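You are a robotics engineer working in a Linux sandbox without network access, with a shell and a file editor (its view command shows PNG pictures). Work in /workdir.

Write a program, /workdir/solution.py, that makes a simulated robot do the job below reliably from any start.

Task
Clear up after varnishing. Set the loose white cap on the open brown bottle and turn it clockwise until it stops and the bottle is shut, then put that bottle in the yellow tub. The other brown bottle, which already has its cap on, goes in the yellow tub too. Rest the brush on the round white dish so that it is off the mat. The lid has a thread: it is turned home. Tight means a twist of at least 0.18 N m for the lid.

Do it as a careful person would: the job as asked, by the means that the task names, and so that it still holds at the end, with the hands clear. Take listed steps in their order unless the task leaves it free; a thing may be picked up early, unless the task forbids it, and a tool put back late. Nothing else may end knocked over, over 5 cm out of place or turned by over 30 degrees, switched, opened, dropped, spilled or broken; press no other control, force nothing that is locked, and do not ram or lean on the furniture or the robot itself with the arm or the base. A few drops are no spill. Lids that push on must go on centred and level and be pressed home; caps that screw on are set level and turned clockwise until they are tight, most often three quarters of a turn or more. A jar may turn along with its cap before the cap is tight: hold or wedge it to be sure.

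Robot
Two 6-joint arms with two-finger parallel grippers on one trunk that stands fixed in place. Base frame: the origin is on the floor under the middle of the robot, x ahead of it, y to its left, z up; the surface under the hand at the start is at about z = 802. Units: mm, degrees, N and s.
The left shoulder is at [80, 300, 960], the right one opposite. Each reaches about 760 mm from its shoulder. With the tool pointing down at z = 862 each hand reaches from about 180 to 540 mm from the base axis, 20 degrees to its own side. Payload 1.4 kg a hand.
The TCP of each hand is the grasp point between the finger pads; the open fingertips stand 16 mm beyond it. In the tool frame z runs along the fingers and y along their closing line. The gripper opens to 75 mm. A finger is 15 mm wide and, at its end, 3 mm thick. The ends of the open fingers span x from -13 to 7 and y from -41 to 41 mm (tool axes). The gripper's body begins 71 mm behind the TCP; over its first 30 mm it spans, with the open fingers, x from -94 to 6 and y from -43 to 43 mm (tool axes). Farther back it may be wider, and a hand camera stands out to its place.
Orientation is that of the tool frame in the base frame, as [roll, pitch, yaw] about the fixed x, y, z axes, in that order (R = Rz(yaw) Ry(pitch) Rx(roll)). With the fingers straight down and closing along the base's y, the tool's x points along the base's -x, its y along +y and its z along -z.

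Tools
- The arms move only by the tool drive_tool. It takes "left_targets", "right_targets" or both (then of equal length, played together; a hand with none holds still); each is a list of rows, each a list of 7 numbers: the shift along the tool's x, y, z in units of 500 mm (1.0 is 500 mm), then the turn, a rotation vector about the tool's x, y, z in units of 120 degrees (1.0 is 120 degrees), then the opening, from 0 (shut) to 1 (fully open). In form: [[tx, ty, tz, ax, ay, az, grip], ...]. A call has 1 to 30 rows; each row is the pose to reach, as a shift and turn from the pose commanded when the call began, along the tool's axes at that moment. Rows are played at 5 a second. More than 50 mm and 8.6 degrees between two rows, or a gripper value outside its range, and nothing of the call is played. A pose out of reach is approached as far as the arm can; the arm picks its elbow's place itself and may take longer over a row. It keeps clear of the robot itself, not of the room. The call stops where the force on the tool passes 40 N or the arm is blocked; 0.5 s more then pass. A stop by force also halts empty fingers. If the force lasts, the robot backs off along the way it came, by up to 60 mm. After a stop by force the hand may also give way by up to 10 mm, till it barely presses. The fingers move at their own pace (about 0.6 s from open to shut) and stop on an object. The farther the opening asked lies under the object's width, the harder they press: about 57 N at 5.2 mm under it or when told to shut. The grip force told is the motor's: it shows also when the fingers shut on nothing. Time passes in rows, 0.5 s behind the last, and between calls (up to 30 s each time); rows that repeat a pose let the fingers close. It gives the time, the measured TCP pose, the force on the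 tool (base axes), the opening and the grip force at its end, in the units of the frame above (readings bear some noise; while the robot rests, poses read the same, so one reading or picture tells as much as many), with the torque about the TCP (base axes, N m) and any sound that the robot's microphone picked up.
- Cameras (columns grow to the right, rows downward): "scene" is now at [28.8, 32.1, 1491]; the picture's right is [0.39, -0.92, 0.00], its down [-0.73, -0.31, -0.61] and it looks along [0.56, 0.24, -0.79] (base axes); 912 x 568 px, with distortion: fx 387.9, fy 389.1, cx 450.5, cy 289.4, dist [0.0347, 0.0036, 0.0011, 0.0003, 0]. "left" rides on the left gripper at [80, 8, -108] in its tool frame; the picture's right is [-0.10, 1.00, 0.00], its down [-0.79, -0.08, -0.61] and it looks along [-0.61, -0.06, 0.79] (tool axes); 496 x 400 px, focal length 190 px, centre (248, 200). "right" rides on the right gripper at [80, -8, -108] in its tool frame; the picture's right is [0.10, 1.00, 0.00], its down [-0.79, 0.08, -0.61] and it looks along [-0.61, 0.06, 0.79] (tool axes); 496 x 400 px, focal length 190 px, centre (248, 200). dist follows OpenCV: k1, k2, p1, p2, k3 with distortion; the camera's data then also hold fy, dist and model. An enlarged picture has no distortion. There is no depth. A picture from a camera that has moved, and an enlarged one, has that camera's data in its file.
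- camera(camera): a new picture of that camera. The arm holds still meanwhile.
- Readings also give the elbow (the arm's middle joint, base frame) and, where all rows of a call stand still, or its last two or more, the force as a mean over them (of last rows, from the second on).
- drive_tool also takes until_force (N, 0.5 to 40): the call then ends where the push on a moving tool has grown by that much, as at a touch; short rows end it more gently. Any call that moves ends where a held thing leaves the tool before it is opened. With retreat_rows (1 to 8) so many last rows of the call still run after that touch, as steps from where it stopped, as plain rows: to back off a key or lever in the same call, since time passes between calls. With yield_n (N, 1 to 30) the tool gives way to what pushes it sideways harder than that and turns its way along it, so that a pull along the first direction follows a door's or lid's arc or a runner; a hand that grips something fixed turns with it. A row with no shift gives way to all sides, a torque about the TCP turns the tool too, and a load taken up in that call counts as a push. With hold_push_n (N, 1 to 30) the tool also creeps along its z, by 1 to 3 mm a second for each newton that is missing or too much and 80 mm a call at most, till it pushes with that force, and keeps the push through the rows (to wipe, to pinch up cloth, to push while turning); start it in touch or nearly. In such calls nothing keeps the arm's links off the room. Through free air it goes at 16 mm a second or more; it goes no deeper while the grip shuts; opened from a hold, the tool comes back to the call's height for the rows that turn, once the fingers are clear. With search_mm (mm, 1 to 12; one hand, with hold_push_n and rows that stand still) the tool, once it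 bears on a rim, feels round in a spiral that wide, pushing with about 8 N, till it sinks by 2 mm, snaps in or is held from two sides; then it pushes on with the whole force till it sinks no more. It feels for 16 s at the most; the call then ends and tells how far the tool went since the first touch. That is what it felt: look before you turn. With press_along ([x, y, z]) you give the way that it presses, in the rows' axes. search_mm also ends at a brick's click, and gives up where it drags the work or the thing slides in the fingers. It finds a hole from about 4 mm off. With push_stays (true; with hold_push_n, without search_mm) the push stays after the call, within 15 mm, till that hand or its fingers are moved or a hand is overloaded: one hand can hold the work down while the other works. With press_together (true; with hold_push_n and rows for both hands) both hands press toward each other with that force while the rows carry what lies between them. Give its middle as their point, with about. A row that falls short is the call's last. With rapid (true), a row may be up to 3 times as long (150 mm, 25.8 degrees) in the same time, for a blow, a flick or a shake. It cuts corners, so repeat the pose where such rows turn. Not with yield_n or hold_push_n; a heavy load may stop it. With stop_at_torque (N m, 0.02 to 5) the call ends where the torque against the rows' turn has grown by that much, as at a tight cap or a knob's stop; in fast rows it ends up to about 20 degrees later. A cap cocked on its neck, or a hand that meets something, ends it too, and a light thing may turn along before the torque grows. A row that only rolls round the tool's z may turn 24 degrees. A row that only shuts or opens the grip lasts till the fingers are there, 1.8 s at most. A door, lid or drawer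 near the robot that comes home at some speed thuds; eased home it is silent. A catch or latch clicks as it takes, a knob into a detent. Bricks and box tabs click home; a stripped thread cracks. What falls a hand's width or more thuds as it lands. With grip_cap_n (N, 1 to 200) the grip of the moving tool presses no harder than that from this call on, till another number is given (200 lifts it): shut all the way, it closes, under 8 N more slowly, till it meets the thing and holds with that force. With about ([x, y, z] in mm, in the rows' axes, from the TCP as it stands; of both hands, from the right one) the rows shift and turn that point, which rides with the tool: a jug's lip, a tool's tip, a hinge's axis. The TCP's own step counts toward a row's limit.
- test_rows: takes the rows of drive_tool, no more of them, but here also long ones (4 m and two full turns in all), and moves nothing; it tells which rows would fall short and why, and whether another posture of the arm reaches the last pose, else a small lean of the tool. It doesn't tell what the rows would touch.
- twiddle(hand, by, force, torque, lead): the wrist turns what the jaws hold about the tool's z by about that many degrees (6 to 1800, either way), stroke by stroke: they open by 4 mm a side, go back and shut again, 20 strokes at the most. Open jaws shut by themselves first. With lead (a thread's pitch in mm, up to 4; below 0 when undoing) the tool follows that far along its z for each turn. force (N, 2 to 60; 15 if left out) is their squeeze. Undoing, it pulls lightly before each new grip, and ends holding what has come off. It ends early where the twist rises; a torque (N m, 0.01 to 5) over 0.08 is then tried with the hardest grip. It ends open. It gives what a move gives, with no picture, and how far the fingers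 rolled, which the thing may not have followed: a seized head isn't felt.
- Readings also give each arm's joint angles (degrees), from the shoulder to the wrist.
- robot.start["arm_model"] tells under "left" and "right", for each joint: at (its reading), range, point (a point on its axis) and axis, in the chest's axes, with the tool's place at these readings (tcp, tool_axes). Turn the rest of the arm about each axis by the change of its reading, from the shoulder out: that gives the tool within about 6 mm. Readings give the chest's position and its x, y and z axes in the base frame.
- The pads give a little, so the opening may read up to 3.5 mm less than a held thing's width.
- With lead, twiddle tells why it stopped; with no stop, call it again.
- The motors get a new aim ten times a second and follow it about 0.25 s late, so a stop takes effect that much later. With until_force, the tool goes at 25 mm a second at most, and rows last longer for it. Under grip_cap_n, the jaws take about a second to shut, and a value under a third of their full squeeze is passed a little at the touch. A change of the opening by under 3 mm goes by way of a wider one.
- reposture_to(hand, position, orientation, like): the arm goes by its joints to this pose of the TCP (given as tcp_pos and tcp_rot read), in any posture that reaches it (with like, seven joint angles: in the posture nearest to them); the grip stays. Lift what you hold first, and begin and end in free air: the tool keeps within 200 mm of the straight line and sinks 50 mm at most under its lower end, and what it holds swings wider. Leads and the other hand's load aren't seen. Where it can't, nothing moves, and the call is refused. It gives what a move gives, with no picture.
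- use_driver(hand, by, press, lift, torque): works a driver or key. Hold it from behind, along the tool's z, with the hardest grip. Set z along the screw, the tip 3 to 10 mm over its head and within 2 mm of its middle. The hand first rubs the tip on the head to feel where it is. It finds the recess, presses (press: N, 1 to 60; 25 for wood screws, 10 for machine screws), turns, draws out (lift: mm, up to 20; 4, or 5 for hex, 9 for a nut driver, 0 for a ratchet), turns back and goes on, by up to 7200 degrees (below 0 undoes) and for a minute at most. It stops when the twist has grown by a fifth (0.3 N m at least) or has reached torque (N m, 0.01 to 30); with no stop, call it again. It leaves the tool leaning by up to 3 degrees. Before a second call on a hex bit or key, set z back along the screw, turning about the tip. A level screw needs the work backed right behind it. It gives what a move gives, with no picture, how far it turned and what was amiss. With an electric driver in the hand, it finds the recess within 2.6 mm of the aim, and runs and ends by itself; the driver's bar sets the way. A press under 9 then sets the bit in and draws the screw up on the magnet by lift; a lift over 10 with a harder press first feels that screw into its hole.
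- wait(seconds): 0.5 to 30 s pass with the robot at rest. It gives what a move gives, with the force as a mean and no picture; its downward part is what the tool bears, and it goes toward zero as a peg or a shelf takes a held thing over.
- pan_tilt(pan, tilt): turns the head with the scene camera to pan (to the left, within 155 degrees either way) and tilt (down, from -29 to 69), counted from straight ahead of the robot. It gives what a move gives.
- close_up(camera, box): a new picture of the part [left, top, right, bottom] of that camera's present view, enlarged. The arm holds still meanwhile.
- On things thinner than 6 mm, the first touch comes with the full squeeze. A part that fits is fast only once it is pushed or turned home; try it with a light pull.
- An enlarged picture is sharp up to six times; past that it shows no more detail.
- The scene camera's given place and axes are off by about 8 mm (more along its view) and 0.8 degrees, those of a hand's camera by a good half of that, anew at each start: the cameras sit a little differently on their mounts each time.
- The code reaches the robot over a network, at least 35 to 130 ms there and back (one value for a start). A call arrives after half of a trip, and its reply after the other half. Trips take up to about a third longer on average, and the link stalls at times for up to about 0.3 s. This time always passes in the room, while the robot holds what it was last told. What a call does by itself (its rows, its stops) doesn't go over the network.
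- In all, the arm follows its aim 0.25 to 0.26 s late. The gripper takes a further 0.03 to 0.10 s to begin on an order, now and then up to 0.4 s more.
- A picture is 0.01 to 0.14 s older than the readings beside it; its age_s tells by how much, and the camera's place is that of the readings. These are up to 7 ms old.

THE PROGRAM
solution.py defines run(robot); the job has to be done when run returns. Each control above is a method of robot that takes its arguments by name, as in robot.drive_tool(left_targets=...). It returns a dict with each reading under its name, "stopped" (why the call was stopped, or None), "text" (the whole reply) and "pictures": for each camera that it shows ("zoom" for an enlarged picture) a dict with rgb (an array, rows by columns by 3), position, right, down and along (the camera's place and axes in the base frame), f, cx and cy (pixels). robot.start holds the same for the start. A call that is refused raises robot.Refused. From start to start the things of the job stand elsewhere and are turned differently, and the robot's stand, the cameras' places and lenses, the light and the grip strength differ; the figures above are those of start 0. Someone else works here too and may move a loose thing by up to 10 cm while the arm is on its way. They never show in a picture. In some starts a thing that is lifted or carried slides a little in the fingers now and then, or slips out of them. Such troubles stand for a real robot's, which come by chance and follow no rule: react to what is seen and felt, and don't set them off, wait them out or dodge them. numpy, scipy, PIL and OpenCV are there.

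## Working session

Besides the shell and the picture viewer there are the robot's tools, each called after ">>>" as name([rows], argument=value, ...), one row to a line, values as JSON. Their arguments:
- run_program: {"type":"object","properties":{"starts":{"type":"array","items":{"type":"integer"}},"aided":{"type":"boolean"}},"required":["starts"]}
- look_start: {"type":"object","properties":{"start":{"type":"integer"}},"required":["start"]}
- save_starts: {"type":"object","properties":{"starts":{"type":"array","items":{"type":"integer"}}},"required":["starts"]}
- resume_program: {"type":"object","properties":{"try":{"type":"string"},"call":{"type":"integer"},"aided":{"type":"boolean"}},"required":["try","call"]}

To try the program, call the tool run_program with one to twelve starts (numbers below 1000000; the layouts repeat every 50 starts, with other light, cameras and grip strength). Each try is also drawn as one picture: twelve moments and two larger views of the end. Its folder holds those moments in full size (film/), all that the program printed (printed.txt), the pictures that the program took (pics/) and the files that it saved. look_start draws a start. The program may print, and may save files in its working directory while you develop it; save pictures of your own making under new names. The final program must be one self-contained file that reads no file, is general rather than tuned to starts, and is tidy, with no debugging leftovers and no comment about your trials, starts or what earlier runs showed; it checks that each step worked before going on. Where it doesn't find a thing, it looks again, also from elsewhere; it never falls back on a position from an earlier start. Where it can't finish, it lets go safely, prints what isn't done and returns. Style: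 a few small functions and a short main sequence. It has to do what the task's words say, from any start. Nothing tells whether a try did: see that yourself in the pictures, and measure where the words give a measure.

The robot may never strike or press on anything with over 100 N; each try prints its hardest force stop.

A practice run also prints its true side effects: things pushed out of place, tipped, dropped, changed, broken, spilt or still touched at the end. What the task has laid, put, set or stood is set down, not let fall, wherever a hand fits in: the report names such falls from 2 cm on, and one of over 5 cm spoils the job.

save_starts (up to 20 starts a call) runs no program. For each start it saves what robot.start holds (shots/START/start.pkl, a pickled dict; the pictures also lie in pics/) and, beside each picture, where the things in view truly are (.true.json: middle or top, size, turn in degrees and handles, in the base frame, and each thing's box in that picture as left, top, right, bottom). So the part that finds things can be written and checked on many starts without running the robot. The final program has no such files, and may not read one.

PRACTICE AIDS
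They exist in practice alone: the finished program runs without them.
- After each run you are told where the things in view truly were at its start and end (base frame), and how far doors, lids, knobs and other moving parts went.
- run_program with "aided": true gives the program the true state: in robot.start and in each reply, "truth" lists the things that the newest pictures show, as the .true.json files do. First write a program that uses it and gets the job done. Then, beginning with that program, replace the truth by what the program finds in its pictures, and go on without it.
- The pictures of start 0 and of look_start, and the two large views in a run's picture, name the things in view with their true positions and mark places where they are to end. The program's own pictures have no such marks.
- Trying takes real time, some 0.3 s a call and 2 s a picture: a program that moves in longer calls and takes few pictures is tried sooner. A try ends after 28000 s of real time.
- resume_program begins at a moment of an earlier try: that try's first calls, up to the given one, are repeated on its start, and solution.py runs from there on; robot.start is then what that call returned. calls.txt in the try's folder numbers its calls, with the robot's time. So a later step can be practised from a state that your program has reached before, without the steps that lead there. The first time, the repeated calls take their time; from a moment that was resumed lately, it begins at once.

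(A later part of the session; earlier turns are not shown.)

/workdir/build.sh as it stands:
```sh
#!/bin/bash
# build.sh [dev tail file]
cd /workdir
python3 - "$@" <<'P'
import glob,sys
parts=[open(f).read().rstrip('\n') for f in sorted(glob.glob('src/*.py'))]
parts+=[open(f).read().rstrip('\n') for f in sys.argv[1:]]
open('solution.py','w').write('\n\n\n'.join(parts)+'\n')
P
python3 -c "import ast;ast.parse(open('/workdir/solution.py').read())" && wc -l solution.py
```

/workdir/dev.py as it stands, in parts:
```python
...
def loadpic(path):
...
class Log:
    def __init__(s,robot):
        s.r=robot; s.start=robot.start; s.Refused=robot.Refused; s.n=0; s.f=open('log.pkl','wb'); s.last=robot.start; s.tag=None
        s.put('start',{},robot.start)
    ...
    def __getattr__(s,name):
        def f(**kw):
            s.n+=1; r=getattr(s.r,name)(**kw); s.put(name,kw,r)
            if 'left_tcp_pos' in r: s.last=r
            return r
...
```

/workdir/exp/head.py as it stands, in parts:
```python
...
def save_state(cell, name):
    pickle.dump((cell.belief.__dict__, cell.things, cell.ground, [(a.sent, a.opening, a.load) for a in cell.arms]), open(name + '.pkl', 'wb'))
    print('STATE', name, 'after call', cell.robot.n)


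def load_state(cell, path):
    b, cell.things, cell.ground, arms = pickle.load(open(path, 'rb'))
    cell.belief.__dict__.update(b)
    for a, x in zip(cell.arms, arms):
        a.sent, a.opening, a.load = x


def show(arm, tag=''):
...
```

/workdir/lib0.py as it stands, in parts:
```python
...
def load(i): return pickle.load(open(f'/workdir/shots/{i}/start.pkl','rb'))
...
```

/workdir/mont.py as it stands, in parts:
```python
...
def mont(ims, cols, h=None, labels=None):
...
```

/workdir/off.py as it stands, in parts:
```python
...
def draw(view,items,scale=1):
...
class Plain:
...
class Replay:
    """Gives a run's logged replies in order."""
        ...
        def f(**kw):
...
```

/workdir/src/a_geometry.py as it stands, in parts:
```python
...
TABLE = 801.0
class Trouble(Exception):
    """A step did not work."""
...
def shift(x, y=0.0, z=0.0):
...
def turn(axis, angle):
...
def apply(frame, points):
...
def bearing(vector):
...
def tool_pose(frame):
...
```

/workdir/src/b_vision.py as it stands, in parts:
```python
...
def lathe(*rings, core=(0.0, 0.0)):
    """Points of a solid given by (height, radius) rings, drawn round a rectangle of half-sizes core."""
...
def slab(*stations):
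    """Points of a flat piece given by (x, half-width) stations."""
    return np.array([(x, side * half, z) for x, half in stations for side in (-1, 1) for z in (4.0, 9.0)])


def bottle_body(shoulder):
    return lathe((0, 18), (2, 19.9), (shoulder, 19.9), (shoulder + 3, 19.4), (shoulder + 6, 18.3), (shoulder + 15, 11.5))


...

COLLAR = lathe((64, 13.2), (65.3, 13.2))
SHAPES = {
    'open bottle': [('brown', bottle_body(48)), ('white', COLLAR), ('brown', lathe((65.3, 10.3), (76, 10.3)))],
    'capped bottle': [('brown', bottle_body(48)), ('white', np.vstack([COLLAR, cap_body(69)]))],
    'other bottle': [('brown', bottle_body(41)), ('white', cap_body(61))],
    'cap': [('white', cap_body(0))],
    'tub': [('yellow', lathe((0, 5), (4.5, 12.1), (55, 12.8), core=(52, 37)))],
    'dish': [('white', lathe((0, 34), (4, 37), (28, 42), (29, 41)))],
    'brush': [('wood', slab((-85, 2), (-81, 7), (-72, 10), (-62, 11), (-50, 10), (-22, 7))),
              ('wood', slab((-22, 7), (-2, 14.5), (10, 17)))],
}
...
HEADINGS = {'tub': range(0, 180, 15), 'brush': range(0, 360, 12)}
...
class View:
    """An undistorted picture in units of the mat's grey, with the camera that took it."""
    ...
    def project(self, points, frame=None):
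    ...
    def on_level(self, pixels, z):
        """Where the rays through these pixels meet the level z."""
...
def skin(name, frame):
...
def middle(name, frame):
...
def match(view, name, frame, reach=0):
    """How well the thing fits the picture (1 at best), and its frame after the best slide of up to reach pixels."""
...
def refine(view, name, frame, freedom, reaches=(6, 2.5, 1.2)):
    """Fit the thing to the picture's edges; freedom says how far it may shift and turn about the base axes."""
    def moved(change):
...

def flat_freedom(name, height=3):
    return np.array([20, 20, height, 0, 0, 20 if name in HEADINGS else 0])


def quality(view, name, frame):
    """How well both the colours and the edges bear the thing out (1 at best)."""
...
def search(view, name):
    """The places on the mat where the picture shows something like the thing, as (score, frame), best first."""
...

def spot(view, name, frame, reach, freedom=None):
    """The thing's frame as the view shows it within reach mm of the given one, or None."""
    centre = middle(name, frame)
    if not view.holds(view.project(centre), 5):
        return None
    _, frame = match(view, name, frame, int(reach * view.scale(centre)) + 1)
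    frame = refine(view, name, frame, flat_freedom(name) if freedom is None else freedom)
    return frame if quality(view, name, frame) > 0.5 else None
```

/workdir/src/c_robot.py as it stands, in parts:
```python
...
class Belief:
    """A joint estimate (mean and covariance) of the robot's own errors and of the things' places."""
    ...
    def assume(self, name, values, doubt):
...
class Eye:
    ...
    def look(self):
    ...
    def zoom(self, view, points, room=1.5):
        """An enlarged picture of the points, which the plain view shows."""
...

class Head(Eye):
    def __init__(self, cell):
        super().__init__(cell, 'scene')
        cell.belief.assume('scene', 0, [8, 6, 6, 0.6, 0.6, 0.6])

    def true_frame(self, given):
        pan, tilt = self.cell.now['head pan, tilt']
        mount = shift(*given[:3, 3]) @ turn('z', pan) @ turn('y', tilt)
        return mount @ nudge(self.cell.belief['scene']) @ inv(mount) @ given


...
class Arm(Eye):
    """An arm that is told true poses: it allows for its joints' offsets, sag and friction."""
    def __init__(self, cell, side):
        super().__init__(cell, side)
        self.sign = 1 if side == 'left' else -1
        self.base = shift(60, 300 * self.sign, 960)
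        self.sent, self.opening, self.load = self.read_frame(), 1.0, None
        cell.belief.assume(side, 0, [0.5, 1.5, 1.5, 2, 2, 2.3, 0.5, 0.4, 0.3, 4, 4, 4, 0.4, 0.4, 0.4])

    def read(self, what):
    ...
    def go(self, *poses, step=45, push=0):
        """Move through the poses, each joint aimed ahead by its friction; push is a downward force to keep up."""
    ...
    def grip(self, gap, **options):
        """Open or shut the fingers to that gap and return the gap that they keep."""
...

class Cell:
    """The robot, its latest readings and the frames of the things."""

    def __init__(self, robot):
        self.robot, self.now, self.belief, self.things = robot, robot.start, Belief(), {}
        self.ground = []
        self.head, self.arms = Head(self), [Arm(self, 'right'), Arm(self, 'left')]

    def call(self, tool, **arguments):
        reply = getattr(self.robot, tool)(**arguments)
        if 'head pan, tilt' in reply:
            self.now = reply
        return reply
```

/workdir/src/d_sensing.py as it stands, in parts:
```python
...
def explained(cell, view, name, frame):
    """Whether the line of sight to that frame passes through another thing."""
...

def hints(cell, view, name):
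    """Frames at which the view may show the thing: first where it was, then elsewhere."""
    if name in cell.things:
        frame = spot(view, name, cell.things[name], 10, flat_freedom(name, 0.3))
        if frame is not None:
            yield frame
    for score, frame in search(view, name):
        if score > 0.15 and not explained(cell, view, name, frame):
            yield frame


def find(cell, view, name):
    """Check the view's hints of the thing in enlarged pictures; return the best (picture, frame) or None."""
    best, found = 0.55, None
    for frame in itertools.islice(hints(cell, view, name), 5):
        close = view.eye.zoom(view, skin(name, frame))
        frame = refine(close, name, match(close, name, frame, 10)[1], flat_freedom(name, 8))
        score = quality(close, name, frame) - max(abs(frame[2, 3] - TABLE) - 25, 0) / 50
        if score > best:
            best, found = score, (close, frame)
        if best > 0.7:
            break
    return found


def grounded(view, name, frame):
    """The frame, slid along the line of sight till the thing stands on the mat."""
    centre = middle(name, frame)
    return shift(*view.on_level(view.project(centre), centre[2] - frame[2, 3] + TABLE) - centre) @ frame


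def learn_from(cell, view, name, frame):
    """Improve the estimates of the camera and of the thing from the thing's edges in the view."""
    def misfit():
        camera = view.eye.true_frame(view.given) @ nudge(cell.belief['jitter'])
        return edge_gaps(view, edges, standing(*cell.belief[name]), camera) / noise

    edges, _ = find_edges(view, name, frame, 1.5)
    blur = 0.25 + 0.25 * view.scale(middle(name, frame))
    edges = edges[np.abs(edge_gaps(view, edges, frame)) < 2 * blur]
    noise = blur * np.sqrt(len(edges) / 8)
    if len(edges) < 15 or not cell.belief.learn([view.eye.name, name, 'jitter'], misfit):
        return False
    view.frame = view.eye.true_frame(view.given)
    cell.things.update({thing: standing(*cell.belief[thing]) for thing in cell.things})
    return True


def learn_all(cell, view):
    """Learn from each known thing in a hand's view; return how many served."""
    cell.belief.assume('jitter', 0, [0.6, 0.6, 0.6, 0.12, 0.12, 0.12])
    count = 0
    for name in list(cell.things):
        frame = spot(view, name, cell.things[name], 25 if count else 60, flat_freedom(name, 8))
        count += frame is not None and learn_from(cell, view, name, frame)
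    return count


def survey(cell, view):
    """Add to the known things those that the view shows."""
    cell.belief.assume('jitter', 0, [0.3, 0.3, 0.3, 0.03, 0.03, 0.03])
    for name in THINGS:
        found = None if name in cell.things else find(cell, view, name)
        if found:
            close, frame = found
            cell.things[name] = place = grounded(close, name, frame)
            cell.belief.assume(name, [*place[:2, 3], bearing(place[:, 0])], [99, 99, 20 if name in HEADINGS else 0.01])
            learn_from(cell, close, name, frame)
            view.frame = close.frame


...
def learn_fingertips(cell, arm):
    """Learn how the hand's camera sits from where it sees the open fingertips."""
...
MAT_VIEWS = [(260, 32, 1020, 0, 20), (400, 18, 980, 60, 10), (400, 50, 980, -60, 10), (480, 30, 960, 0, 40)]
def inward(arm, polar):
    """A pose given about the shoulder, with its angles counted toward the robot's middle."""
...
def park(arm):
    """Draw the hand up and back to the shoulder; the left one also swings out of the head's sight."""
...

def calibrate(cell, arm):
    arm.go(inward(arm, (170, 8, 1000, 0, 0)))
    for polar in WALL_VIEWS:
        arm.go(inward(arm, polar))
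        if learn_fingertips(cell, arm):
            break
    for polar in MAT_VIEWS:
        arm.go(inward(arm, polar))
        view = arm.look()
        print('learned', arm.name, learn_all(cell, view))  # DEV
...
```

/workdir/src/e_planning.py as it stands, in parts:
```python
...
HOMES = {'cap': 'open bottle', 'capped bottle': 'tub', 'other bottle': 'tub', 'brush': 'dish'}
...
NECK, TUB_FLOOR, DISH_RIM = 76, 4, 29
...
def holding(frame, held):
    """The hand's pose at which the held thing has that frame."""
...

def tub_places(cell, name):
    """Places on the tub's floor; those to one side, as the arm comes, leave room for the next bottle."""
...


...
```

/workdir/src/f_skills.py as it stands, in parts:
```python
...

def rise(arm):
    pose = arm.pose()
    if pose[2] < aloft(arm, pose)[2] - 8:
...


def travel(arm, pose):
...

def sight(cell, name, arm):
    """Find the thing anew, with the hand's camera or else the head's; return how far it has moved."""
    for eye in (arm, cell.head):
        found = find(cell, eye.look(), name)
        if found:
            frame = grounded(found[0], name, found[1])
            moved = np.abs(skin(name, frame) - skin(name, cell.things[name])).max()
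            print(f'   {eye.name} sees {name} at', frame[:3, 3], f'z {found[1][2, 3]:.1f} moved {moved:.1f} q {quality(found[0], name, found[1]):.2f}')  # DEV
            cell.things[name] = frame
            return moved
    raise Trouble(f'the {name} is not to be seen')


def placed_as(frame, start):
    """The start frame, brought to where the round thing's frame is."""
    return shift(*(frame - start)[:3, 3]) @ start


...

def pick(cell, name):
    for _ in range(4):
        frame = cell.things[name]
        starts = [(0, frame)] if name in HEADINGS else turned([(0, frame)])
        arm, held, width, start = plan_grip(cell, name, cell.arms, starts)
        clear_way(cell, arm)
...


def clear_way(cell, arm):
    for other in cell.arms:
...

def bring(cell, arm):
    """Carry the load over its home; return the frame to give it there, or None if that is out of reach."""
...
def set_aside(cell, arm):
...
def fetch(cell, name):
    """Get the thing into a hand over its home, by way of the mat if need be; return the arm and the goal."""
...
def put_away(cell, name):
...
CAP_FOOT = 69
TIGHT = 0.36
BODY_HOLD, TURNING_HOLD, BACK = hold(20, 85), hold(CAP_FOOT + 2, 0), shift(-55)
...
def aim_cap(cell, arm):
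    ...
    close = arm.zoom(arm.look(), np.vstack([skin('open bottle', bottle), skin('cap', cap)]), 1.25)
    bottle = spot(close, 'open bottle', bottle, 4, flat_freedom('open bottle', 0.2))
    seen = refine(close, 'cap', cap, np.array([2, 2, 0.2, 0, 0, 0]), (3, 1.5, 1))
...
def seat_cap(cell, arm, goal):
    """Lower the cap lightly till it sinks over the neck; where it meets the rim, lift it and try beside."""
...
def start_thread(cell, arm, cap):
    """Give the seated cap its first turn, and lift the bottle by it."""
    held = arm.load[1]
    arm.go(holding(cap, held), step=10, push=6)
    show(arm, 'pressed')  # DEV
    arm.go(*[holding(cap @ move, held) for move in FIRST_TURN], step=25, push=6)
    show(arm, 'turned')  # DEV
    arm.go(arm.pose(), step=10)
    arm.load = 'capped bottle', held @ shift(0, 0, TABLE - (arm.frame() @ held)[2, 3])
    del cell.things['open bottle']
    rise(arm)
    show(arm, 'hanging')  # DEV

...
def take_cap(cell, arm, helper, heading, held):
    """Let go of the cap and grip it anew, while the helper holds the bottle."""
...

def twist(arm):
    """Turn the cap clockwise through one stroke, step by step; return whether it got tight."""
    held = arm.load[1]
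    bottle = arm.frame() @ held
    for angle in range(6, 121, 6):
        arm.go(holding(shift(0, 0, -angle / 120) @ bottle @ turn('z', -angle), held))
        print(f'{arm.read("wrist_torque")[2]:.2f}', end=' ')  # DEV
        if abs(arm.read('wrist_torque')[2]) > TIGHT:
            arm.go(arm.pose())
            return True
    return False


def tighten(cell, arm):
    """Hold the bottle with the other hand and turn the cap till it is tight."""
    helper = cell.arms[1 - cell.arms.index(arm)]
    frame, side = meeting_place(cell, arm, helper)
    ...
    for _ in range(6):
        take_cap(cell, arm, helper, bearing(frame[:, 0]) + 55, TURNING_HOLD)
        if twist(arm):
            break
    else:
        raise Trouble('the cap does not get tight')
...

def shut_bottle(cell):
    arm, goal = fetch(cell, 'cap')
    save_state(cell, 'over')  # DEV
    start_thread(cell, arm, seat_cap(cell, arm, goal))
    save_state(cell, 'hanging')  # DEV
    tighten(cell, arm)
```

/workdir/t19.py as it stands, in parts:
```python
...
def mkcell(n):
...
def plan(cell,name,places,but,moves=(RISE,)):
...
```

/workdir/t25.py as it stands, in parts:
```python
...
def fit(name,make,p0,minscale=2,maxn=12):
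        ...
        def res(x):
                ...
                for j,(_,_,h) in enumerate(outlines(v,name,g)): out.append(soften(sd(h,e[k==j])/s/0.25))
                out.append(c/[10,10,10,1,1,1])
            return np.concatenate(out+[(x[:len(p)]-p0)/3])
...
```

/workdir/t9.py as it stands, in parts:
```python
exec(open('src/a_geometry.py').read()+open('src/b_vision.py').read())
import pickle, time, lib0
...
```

```bash
cd /workdir && python3 - <<'P'
def sub(path, old, new):
    s=open(path).read(); assert s.count(old)==1,(path,old,s.count(old)); open(path,'w').write(s.replace(old,new))
A='src/a_geometry.py'; B='src/b_vision.py'; C='src/c_robot.py'; D='src/d_sensing.py'; E='src/e_planning.py'; F='src/f_skills.py'
sub(B,"lathe((0, 18), (2, 19.9), (shoulder, 19.9), (shoulder + 3, 19.4), (shoulder + 6, 18.3), (shoulder + 15, 11.5))","lathe((0, 19), (2, 20.1), (shoulder, 20.1), (shoulder + 3, 19.6), (shoulder + 6, 18.2), (shoulder + 16, 11.5))")
sub(B,"lathe((64, 13.2), (65.3, 13.2))","lathe((63.5, 13), (65, 13))")
sub(B,"('brown', lathe((65.3, 10.3), (76, 10.3)))","('brown', lathe((65, 10.1), (76, 10.1)))")
s=open(B).read().replace('bottle_body(48)','bottle_body(47)').replace('bottle_body(41)','bottle_body(40)'); open(B,'w').write(s)
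sub(B,"lathe((0, 5), (4.5, 12.1), (55, 12.8), core=(52, 37))","lathe((0, 6), (4.5, 13.3), (53.3, 13.3), (55, 11.6), core=(51.7, 36.7))")
sub(B,"lathe((0, 34), (4, 37), (28, 42), (29, 41))","lathe((0, 36.2), (28, 42), (29, 41))")
sub(B,'''def spot(view, name, frame, reach, freedom=None):''','''def spot(view, name, frame, reach, height, least=0.5):''')
sub(B,'''    frame = refine(view, name, frame, flat_freedom(name) if freedom is None else freedom)
    return frame if quality(view, name, frame) > 0.5 else None''','''    frame = refine(view, name, frame, flat_freedom(name, height))
    return frame if quality(view, name, frame) > least else None''')
sub(B,"def flat_freedom(name, height=3):","def flat_freedom(name, height):")

s=open(D).read()
a=s.index('def hints('); b=s.index('def learn_from(')
s=s[:a]+'''def hints(cell, view, name):
    """Frames at which the view may show the thing, each with its credit: first where it was, then elsewhere."""
    if name in cell.things:
        frame = spot(view, name, cell.things[name], 10, 0.3, least=0.25)
        if frame is not None:
            yield 0.2, frame
    for score, frame in search(view, name):
        if score > 0.15 and not explained(cell, view, name, frame):
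            yield 0, frame


def levelled(view, name, frame, level):
    """The frame, slid along the line of sight to that level."""
    centre = middle(name, frame)
    return shift(*view.on_level(view.project(centre), centre[2] - frame[2, 3] + level) - centre) @ frame


def find(cell, view, name):
    """Check the view's hints of the thing in enlarged pictures; return the best (score, picture, frame) or None."""
    best = 0.6, None, None
    for credit, hint in itertools.islice(hints(cell, view, name), 4):
        close = view.eye.zoom(view, skin(name, hint))
        frame = refine(close, name, match(close, name, hint, 10)[1], flat_freedom(name, 8))
        score = credit + quality(close, name, frame) - max(abs(frame[2, 3] - hint[2, 3]) - 25, 0) / 50
        print(f'      {view.eye.name} {name} credit {credit} score {score:.2f} z {frame[2, 3] - hint[2, 3]:.1f}', hint[:2, 3])  # DEV
        if score > best[0]:
            best = score, close, levelled(close, name, frame, hint[2, 3])
        if score > 0.75:
            break
    return best if best[1] else None


def note(cell, name, frame):
    """Note the thing's new frame, take along what stands in the tub, and return how far it has moved."""
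    before = cell.things.get(name, frame)
    if name == 'tub':
        frame = frame @ turn('z', 180 * (frame[:, 0] @ before[:, 0] < 0))
        for bottle in [thing for thing in cell.things if HOMES.get(thing) == 'tub' and at_home(cell, thing)]:
            cell.things[bottle] = frame @ inv(before) @ cell.things[bottle]
    cell.things[name] = frame
    return norm(skin(name, frame) - skin(name, before), axis=1).max() if name in HEADINGS else norm((frame - before)[:, 3])


'''+s[b:]
s=s.replace("frame = spot(view, name, cell.things[name], 25 if count else 60, flat_freedom(name, 8))","frame = spot(view, name, cell.things[name], 25 if count else 60, 8)")
a=s.index('            close, frame = found\n'); b=s.index('            view.frame = close.frame')
s=s[:a]+'''            _, close, frame = found
            cell.things[name] = frame
            cell.belief.assume(name, [*frame[:2, 3], bearing(frame[:, 0])], [99, 99, 20 if name in HEADINGS else 0.01])
            learn_from(cell, close, name, refine(close, name, frame, flat_freedom(name, 8)))
'''+s[b:]
s=s.replace('''        if learn_fingertips(cell, arm):
            break
''','''        if learn_fingertips(cell, arm):
            break
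        print('   no fingertips')  # DEV
''')
s+='''

def get_ready(cell):
    """Find the things and learn the robot's errors from them; start over if something was moved meanwhile."""
    for arm in cell.arms:
        cell.call('reposture_to', hand=arm.name, position=arm.read('tcp_pos').tolist(),
                  orientation=arm.read('tcp_rot').tolist())
        park(arm)
    cell.call('pan_tilt', pan=0, tilt=56)
    for _ in range(3):
        cell.forget()
        survey(cell, cell.head.look())
        in_sight = list(cell.things)
        for arm in cell.arms[::-1]:
            calibrate(cell, arm)
            park(arm)
            print(cell.belief[arm.name])  # DEV
        cell.ground = [frame[:2, 3] for frame in cell.things.values()]
        view = cell.head.look()
        if all(spot(view, name, cell.things[name], 1, 1, least=0.3) is not None for name in in_sight):
            break


def sweep(cell):
    """Views of the mat: the head's, and then each hand's from several places."""
    yield cell.head.look()
    for arm in cell.arms:
        clear_way(cell, arm)
        for polar in MAT_VIEWS:
            arm.go(inward(arm, polar))
            yield arm.look()


def take_stock(cell):
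    """Park the hands and find each thing anew, if need be from elsewhere; forget what is nowhere to be seen."""
    clear_way(cell)
    wanted = ['tub', 'dish', 'other bottle', 'brush', 'bottle']
    for view in sweep(cell):
        for name in wanted:
            guises = ('open bottle', 'capped bottle') if name == 'bottle' else (name,)
            found = [(found[0], guise, found[2]) for guise in guises if (found := find(cell, view, guise))]
            if found:
                _, guise, frame = max(found, key=lambda find: find[0])
                for other in set(guises) - {guise}:
                    cell.things.pop(other, None)
                print(f'   stock {guise} moved {note(cell, guise, frame):.1f}')  # DEV
                note(cell, guise, frame)
                wanted = [thing for thing in wanted if thing != name] + ['cap'] * (guise == 'open bottle')
        if 'cap' in wanted and (found := find(cell, view, 'cap')):
            note(cell, 'cap', found[2])
            wanted.remove('cap')
        if not wanted:
            break
    print('   unseen', wanted)  # DEV
    for name in wanted:
        if name not in ('tub', 'dish'):
            cell.things.pop(name, None)
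    clear_way(cell)
'''
s=s.replace('''def calibrate(cell, arm):''','''def clear_way(cell, arm=None):
    for other in cell.arms:
        if other is not arm:
            park(other)


def calibrate(cell, arm):''')
open(D,'w').write(s)

sub(C,'''        super().__init__(cell, 'scene')
        cell.belief.assume('scene', 0, [8, 6, 6, 0.6, 0.6, 0.6])

''','''        super().__init__(cell, 'scene')

''')
sub(C,'''class Head(Eye):
    def __init__(self, cell):
        super().__init__(cell, 'scene')

''','''class Head(Eye):
''')
sub(C,'''        cell.belief.assume(side, 0, [0.5, 1.5, 1.5, 2, 2, 2.3, 0.5, 0.4, 0.3, 4, 4, 4, 0.4, 0.4, 0.4])
''','')
s=open(C).read(); a=s.index('class Cell:'); b=s.index('    def call(self')
s=s[:a]+'''class Cell:
    """The robot, its latest readings and what is known of the things."""

    def __init__(self, robot):
        self.robot, self.now, self.tight = robot, robot.start, False
        self.head, self.arms = Head(self, 'scene'), [Arm(self, 'right'), Arm(self, 'left')]
        self.forget()

    def forget(self):
        self.belief, self.things, self.ground = Belief(), {}, []
        self.belief.assume('scene', 0, [8, 6, 6, 0.6, 0.6, 0.6])
        for arm in self.arms:
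            self.belief.assume(arm.name, 0, [0.5, 1.5, 1.5, 2, 2, 2.3, 0.5, 0.4, 0.3, 4, 4, 4, 0.4, 0.4, 0.4])

'''+s[b:]
s=s.replace('''        reply = getattr(self.robot, tool)(**arguments)
''','''        try:
            reply = getattr(self.robot, tool)(**arguments)
        except self.robot.Refused as refusal:
            raise Trouble(f'{tool} was refused: {refusal}') from refusal
''')
open(C,'w').write(s)

sub(E,'''def tub_places(''','''def at_home(cell, name):
    """Whether the bottle is known to be in the tub, or the brush to lie across the dish."""
    if name not in cell.things or HOMES[name] not in cell.things:
        return False
    x, y, z = apply(inv(cell.things[HOMES[name]]), middle(name, cell.things[name]))
    return abs(x) < 55 and abs(y) < 40 if HOMES[name] == 'tub' else z > DISH_RIM - 4 and np.hypot(x, y) < 75


def tub_places(''')

s=open(F).read()
a=s.index('def sight('); b=s.index('def placed_as(')
s=s[:a]+'''def sight(cell, name, arm):
    """Find the thing anew, with the hand's camera or else the head's; return how far it has moved."""
    found = find(cell, arm.look(), name) or find(cell, cell.head.look(), name)
    if not found:
        pose = arm.pose()
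        park(arm)
        found = find(cell, cell.head.look(), name)
        if not found:
            raise Trouble(f'the {name} is not to be seen')
        travel(arm, pose)
    print(f'   {found[1].eye.name} sees {name} at', found[2][:3, 3], 'was', cell.things[name][:3, 3])  # DEV
    return note(cell, name, found[2])


'''+s[b:]
a=s.index('def clear_way('); b=s.index('def bring(')
s=s[:a]+s[b:]
s=s.replace("4, flat_freedom('open bottle', 0.2))","4, 0.2)")
a=s.index('def twist('); b=s.index('def tighten(')
s=s[:a]+'''def twist(arm):
    """Turn the cap clockwise through one stroke, in smaller steps as it resists; return whether it got tight."""
    held = arm.load[1]
    bottle, angle, torques = arm.frame() @ held, 0, [0.1]
    while angle < STROKE:
        angle = min(angle + np.clip((TIGHT + 0.06 - torques[-1]) * 70, 4, 24), STROKE)
        arm.go(holding(shift(0, 0, -angle / 120) @ bottle @ turn('z', -angle), held), step=60)
        torques.append(abs(arm.read('wrist_torque')[2]))
        print(f'{angle:.0f}:{torques[-1]:.2f}', end=' ')  # DEV
        if min(torques[-2:]) > TIGHT:
            break
    arm.go(arm.pose())
    return min(torques[-2:]) > TIGHT


'''+s[b:]
s=s.replace("TIGHT = 0.36","TIGHT, STROKE = 0.34, 130").replace("bearing(frame[:, 0]) + 55","bearing(frame[:, 0]) + 60")
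s=s.replace('''        if twist(arm):
            break
''','''        cell.tight = twist(arm)
        if cell.tight:
            break
''')
s=s.replace('''    held = arm.load[1]
    arm.go(holding(cap, held), step=10, push=6)
''','''    held = arm.load[1]
    arm.load = 'capped bottle', held @ shift(0, 0, TABLE - cap[2, 3])
    del cell.things['open bottle']
    arm.go(holding(cap, held), step=10, push=6)
''').replace('''    del cell.things['open bottle']
    rise(arm)
''','''    rise(arm)
''')
a=s.index('def shut_bottle(')
s=s[:a]+'''def shut_bottle(cell):
    if 'capped bottle' in cell.things:
        arm = pick(cell, 'capped bottle')
    else:
        arm, goal = fetch(cell, 'cap')
        save_state(cell, 'over')  # DEV
        start_thread(cell, arm, seat_cap(cell, arm, goal))
    save_state(cell, 'hanging')  # DEV
    tighten(cell, arm)
'''
s=s.replace('''def pick(cell, name):
''','''def pick(cell, name):
    for needed in (name, HOMES[name]):
        if needed not in cell.things:
            raise Trouble(f'the {needed} is not to be found')
''')
open(F,'w').write(s)
open('src/g_main.py','w').write('''# ---------------------------------------------------------------- the job

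def left_to_do(cell):
    things = [name for name in ('capped bottle', 'other bottle', 'brush') if not at_home(cell, name)]
    return ['cap'] * (not cell.tight) + things


def let_go(cell):
    """Set down what the hands still hold, and open them."""
    for arm in cell.arms:
        if arm.read('finger_gap') < 8:
            arm.load = None
    for arm in sorted(cell.arms, key=lambda arm: -arm.pose()[4]):
        if arm.load and not all(arm.load for arm in cell.arms):
            set_aside(cell, arm)
        arm.load = None
        arm.grip(min(arm.read('finger_gap') + 30, 75))
        if arm.pose()[4] > 75:
            arm.go(tool_pose(arm.frame() @ shift(0, 0, -55)), step=25)
        park(arm)


def run(robot):
    robot = dev.Log(robot)  # DEV
    cell = Cell(robot)
    robot.cell = cell  # DEV
    get_ready(cell)
    for attempt in range(8):
        try:
            take_stock(cell)
            save_state(cell, f'stock{attempt}')  # DEV
            if not left_to_do(cell):
                break
            name = left_to_do(cell)[0]
            if name == 'cap':
                shut_bottle(cell)
            put_away(cell, 'capped bottle' if name == 'cap' else name)
        except Trouble as trouble:
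            print('Trouble:', trouble)
            print('   at call', robot.n, cell.now['text'])  # DEV
            cell.head.look()  # DEV
            let_go(cell)
    for name in left_to_do(cell):
        print(f'Not done: the {name} belongs at the {HOMES[name]}.')
''')
s=open('dev.py').read()
s=s.replace("s.last=robot.start; s.tag=None","s.last=robot.start; s.tag=None; s.cell=None")
s=s.replace("            s.n+=1; r=getattr(s.r,name)(**kw)","            if s.cell: c=s.cell; s.tag=dict(things=dict(c.things),arms={a.name:(a.frame(),a.load) for a in c.arms},mean=c.belief.mean.copy(),slots=dict(c.belief.slots),cpu=time.process_time())\n            s.n+=1; r=getattr(s.r,name)(**kw)")
open('dev.py','w').write(s)
s=open('exp/head.py').read()
s=s.replace("cell.ground, [(a.sent","(cell.ground, cell.tight), [(a.sent").replace("b, cell.things, cell.ground, arms","b, cell.things, (cell.ground, cell.tight), arms")
open('exp/head.py','w').write(s)
P
cat > exp/e7.py <<'P'
_twist = twist
def twist(arm):
    tight = _twist(arm)
    s = arm.cell.robot.start
    if tight and any(abs(t['centre'][0] - 326) < 2 and abs(t['centre'][1] + 129) < 2 for t in s.get('truth', [])):
        cell = arm.cell; helper = cell.arms[1]
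        print('STRIP TEST')
        take_cap(cell, arm, helper, 70, TURNING_HOLD)
        held = arm.load[1]; bottle = arm.frame() @ held
        arm.look()
        for angle in range(5, 126, 5):
            arm.go(holding(bottle @ turn('z', -angle), held))
            show(arm, f'st{angle}')
            print('      ', helper.read('wrist_torque'), [(t['name'], t['yaw'], t['centre']) for t in cell.now['truth'] if t['centre'][2] > 880 and 'block' not in t['name']])
        raise SystemExit
    return tight
P
./build.sh exp/head.py exp/e7.py && python3 -m pyflakes solution.py 2>/dev/null | head; python3 - <<'P'
exec(open('/workdir/off.py').read())
cell=Cell(Replay('/workdir/runs/016_start5'))
cell.robot.n=7; cell.now=cell.robot.L[7][3]
survey(cell,cell.head.look())
print({k:v[:3,3] for k,v in cell.things.items()})
P
```

```text
1298 solution.py
      scene tub credit 0 score 0.88 z -8.8 [527.72  56.93]
      scene open bottle credit 0 score 0.97 z -5.9 [ 336.07 -136.52]
      scene other bottle credit 0 score 0.88 z -5.8 [359.35  24.36]
      scene dish credit 0 score 0.81 z -4.4 [580.7  265.13]
      scene brush credit 0 score 0.74 z -22.7 [385.81 225.27]
      scene brush credit 0 score 0.06 z 0.4 [ 609.43 -521.53]
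      scene cap credit 0 score 0.84 z -1.8 [ 477.41 -212.52]
{'tub': array([531.11,  66.45, 801.  ]), 'open bottle': array([ 332.83, -131.13,  801.  ]), 'other bottle': array([359.71,  28.25, 801.  ]), 'dish': array([585.29, 269.51, 801.  ]), 'brush': array([387.1 , 227.18, 801.  ]), 'cap': array([ 477.66, -212.62,  801.  ])}
```

```bash
cd /workdir && cat > t26.py <<'P'
exec(open('t25.py').read().split("ims=fit('dish'")[0])
D=[d for d in data if d[1]=='brush']
ims=[]
for d in D:
    v=View(dev.loadpic(d[0]),Plain()); g=refine(v,'brush',d[2],flat_freedom('brush',0.3) if 0 else flat_freedom('brush',15)); im=draw(v,[('brush',g)])
    px=v.project(skin('brush',g)); c=(px.min(0)+px.max(0))/2; h=int(np.ptp(px,axis=0).max()*.7)
    print(d[0],g[2,3],quality(v,'brush',g))
    ims.append(cv2.getRectSubPix(im,(2*h,2*h),tuple(c)))
cv2.imwrite('v/a.png',mont.mont(ims[:10],5,380))
P
python3 t26.py
```

```text
runs/005_start19/pics/184_zoom 776.4285737316466 0.651685393258427
runs/005_start2/pics/186_zoom 824.1799374143861 0.8571428571428571
runs/005_start7/pics/185_zoom 791.6507553222314 0.7666666666666667
runs/007_start35/pics/011_zoom 839.7229809401275 0.8681318681318682
runs/007_start35/pics/016_zoom 838.7778167097397 0.9230769230769231
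runs/008_start35/pics/012_zoom 834.094292190971 0.9010989010989011
runs/015_start5/pics/015_zoom 750.1194487260249 0.5617977528089888
runs/016_start5/pics/015_zoom 751.3202955672106 0.6292134831460674
runs/016_start5/pics/236_zoom 787.2571811097998 0.6781609195402298
runs/016_start5/pics/238_zoom 787.1053272878953 0.7586206896551724
```

View /workdir/v/a.png

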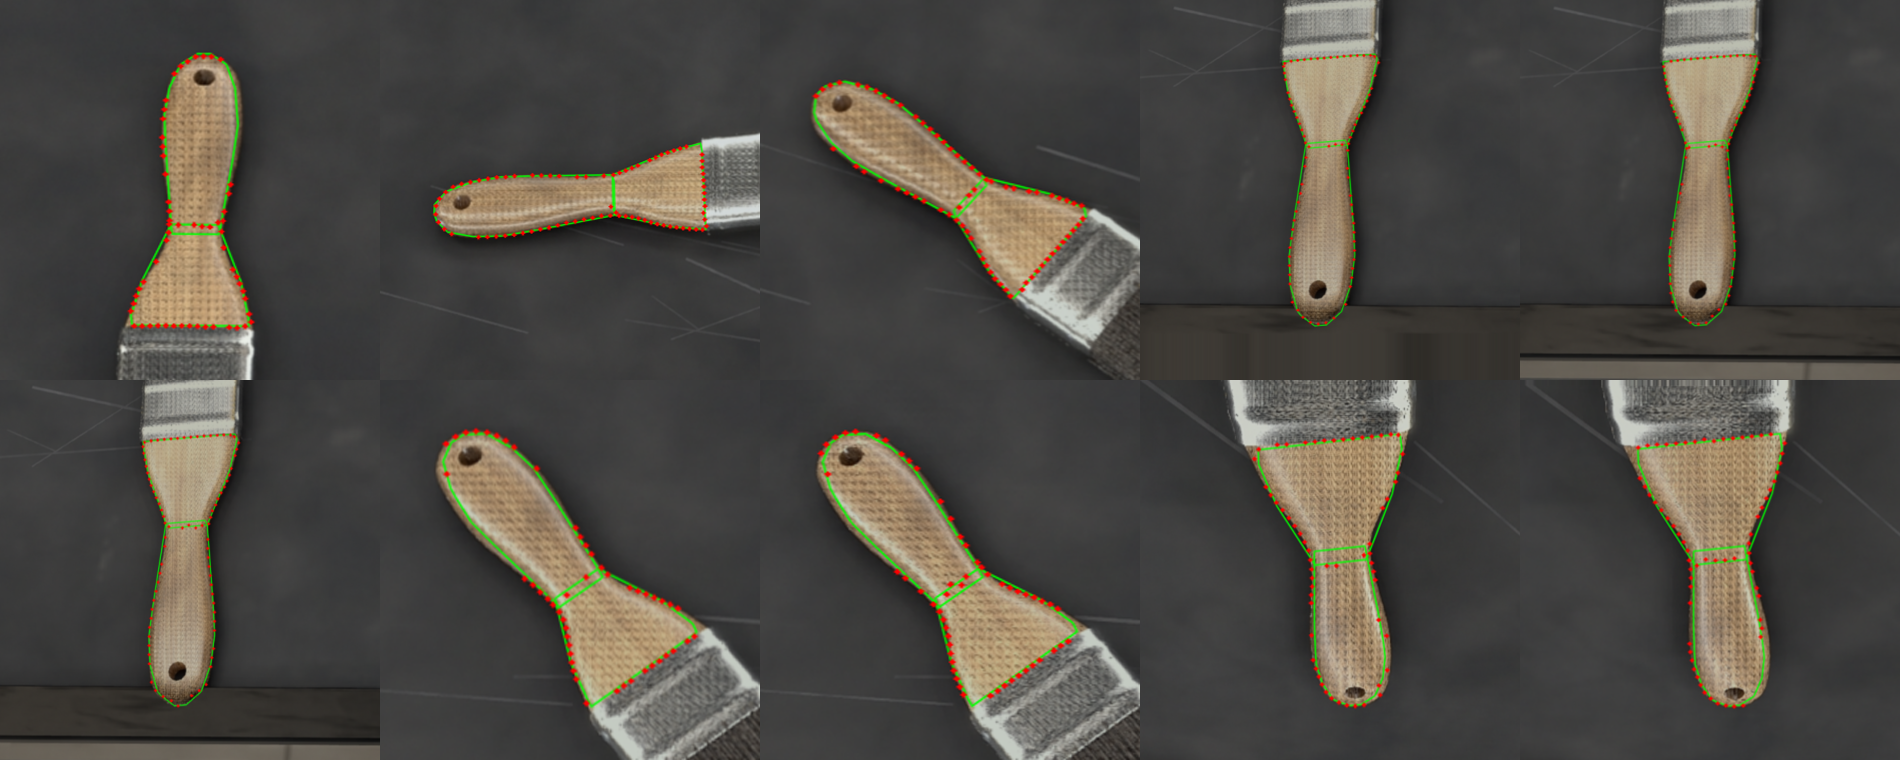

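```bash
cd /workdir && cat > t27.py <<'P'
exec(open('t19.py').read().split("def plan(")[0])
import collections
S=collections.defaultdict(list)
for n in range(40):
    tr=mkcell(n).tr
    for k in ('brush','dish','tub','open','shut','cap'):
        if k in tr: S[k].append((n,tuple(tr[k]['size'])))
for k,v in S.items():
    g=collections.defaultdict(list)
    for n,s in v: g[s].append(n)
    print(k,dict(g))
P
python3 t27.py
```

```text
brush {(165.0, 38.0, 12.0): [0, 1, 2, 3, 4, 5, 6, 7, 8, 9, 10, 11, 12, 13, 14, 15, 16, 17, 18, 19, 20, 21, 22, 23, 24, 25, 26, 27, 28, 29, 30, 31, 32, 33, 34, 35, 36, 37, 38, 39]}
dish {(84.0, 82.0, 29.0): [0, 1, 2, 3, 4, 5, 6, 7, 8, 9, 10, 11, 12, 13, 14, 15, 16, 17, 18, 19, 20, 21, 22, 23, 24, 25, 26, 27, 28, 29, 30, 31, 32, 33, 34, 35, 36, 37, 38, 39]}
tub {(130.0, 100.0, 55.0): [0, 1, 2, 3, 4, 5, 6, 7, 8, 9, 10, 11, 12, 13, 14, 15, 16, 17, 18, 19, 20, 21, 22, 23, 24, 25, 26, 27, 28, 29, 30, 31, 32, 33, 34, 35, 36, 37, 38, 39]}
open {(40.0, 40.0, 76.0): [0, 1, 2, 3, 4, 5, 6, 7, 8, 9, 10, 11, 12, 13, 14, 15, 16, 17, 18, 19, 20, 21, 22, 23, 24, 25, 26, 27, 28, 29, 30, 31, 32, 33, 34, 35, 36, 37, 38, 39]}
shut {(40.0, 40.0, 68.0): [0, 1, 2, 3, 4, 5, 6, 7, 8, 9, 10, 11, 12, 13, 14, 15, 16, 17, 18, 19, 20, 21, 22, 23, 24, 25, 26, 27, 28, 29, 30, 31, 32, 33, 34, 35, 36, 37, 38, 39]}
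cap {(26.0, 26.0, 11.0): [0, 1, 2, 3, 4, 5, 6, 7, 8, 9, 10, 11, 12, 13, 14, 15, 16, 17, 18, 19, 20, 21, 22, 23, 25, 26, 27, 28, 29, 30, 31, 32, 33, 34, 35, 36, 37, 38, 39]}
```

```bash
cd /workdir && cat > t26.py <<'P'
exec(open('t25.py').read().split("ims=fit('dish'")[0].replace("c/[10,10,10,1,1,1]","(c+np.r_[0,0,f[2,3]-801,0,0,0])/[10,10,4,.5,.5,3]"))
data=[(d[0],d[1],levelled(View(dev.loadpic(d[0]),Plain()),'brush',d[2],801),d[3],d[4]) for d in data if d[1]=='brush']
def make(p):
    def sl(*st): return np.array([(x,s*h,np.interp(x,[-85,10],z)) for x,h in st for s in (-1,1) for z in ((p[0],p[2]),(p[1],p[3]))])
    return [('wood',sl((p[4],2),(p[4]+4,p[5]),(-72,p[6]),(-62,p[7]),(-50,p[8]),(p[11],p[9]))),('wood',sl((p[11],p[9]),(-2,p[10]),(p[12],p[13])))]
ims=fit('brush',make,[2,6,5,11,-85,7,10,11,10,7,14.5,-22,10,17])
for n in (2,5,7,19,35): print(n,[t for t in __import__('json').load(open(f'shots/{n}/pics/000_scene.true.json'))['things'] if 'brush' in t['name']])
P
python3 t26.py
```

```text
brush [ -7.42  -1.99  -1.01  -0.86 -84.79   8.36  10.92  11.95  11.14   7.28  14.45 -20.96  13.42  18.77] [0.85 0.82 0.87 0.65 0.66 0.77 0.76 0.83 0.93 0.88]
brush [ -7.44  -2.39  -0.97  -0.99 -84.43   8.45  10.93  11.96  11.31   7.23  14.07 -20.41  14.01  18.83] [0.87 0.85 0.85 0.71 0.71 0.78 0.88 0.76 0.91 0.97]
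brush [ -7.43  -2.43  -1.04  -0.96 -84.3    8.39  10.91  11.95  11.33   7.23  14.03 -20.47  14.08  18.74] [0.86 0.83 0.84 0.76 0.65 0.76 0.89 0.84 0.93 0.91]
2 [{'name': 'glue brush', 'centre': [437.0, 229.0, 808.0], 'size': [165.0, 38.0, 12.0], 'yaw': -69.0, 'tilt': 0, 'foot_top_z': [801.0, 814.0], 'handles': [[420.0, 274.0, 807.0]], 'box': [345, 324, 435, 348]}]
5 [{'name': 'glue brush', 'centre': [376.0, 226.0, 808.0], 'size': [165.0, 38.0, 12.0], 'yaw': -137.0, 'tilt': 0, 'foot_top_z': [801.0, 814.0], 'handles': [[411.0, 259.0, 807.0]], 'box': [368, 250, 412, 309]}]
7 [{'name': 'glue brush', 'centre': [355.0, 203.0, 808.0], 'size': [165.0, 38.0, 12.0], 'yaw': -111.0, 'tilt': 0, 'foot_top_z': [801.0, 814.0], 'handles': [[372.0, 248.0, 807.0]], 'box': [364, 353, 437, 408]}]
19 [{'name': 'glue brush', 'centre': [410.0, 225.0, 808.0], 'size': [165.0, 38.0, 12.0], 'yaw': -162.0, 'tilt': 0, 'foot_top_z': [801.0, 814.0], 'handles': [[456.0, 240.0, 807.0]], 'box': [405, 232, 430, 313]}]
35 [{'name': 'glue brush', 'centre': [278.0, 149.0, 808.0], 'size': [165.0, 38.0, 12.0], 'yaw': 5.0, 'tilt': 0, 'foot_top_z': [801.0, 814.0], 'handles': [[230.0, 145.0, 807.0]], 'box': [329, 253, 355, 349]}]
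```

```bash
cd /workdir && python3 - <<'P'
def sub(path, old, new):
    s=open(path).read(); assert s.count(old)==1,(path,old,s.count(old)); open(path,'w').write(s.replace(old,new))
B='src/b_vision.py'; D='src/d_sensing.py'
sub(B,'''    """Points of a flat piece given by (x, half-width) stations."""
    return np.array([(x, side * half, z) for x, half in stations for side in (-1, 1) for z in (4.0, 9.0)])''','''    """Points of a flat, slightly sloping piece given by (x, half-width) stations."""
    return np.array([(x, side * half, z + x / 22) for x, half in stations for side in (-1, 1) for z in (6.0, 10.0)])''')
sub(B,'''slab((-85, 2), (-81, 7), (-72, 10), (-62, 11), (-50, 10), (-22, 7))),
              ('wood', slab((-22, 7), (-2, 14.5), (10, 17)))]''','''slab((-85, 2), (-81, 8), (-72, 10.8), (-62, 11.7), (-50, 11), (-21, 7.2))),
              ('wood', slab((-21, 7.2), (-2, 14), (11.5, 18)))]''')
sub(D," - max(abs(frame[2, 3] - hint[2, 3]) - 25, 0) / 50","")
P
cat > t26.py <<'P'
exec(open('t25.py').read().split("ims=fit('dish'")[0])
for d in data:
    if d[1]=='brush':
        v=View(dev.loadpic(d[0]),Plain()); g=refine(v,'brush',levelled(v,'brush',d[2],801),flat_freedom('brush',8)); print(d[0],round(g[2,3]),round(quality(v,'brush',g),2))
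P
python3 t26.py; ./build.sh exp/head.py exp/e7.py
```

```text
runs/005_start19/pics/184_zoom 792 0.91
runs/005_start2/pics/186_zoom 817 0.82
runs/005_start7/pics/185_zoom 805 0.8
runs/007_start35/pics/011_zoom 818 0.87
runs/007_start35/pics/016_zoom 819 0.91
runs/008_start35/pics/012_zoom 817 0.81
runs/015_start5/pics/015_zoom 779 0.92
runs/016_start5/pics/015_zoom 778 0.84
runs/016_start5/pics/236_zoom 794 0.77
runs/016_start5/pics/238_zoom 796 0.79
1298 solution.py
```

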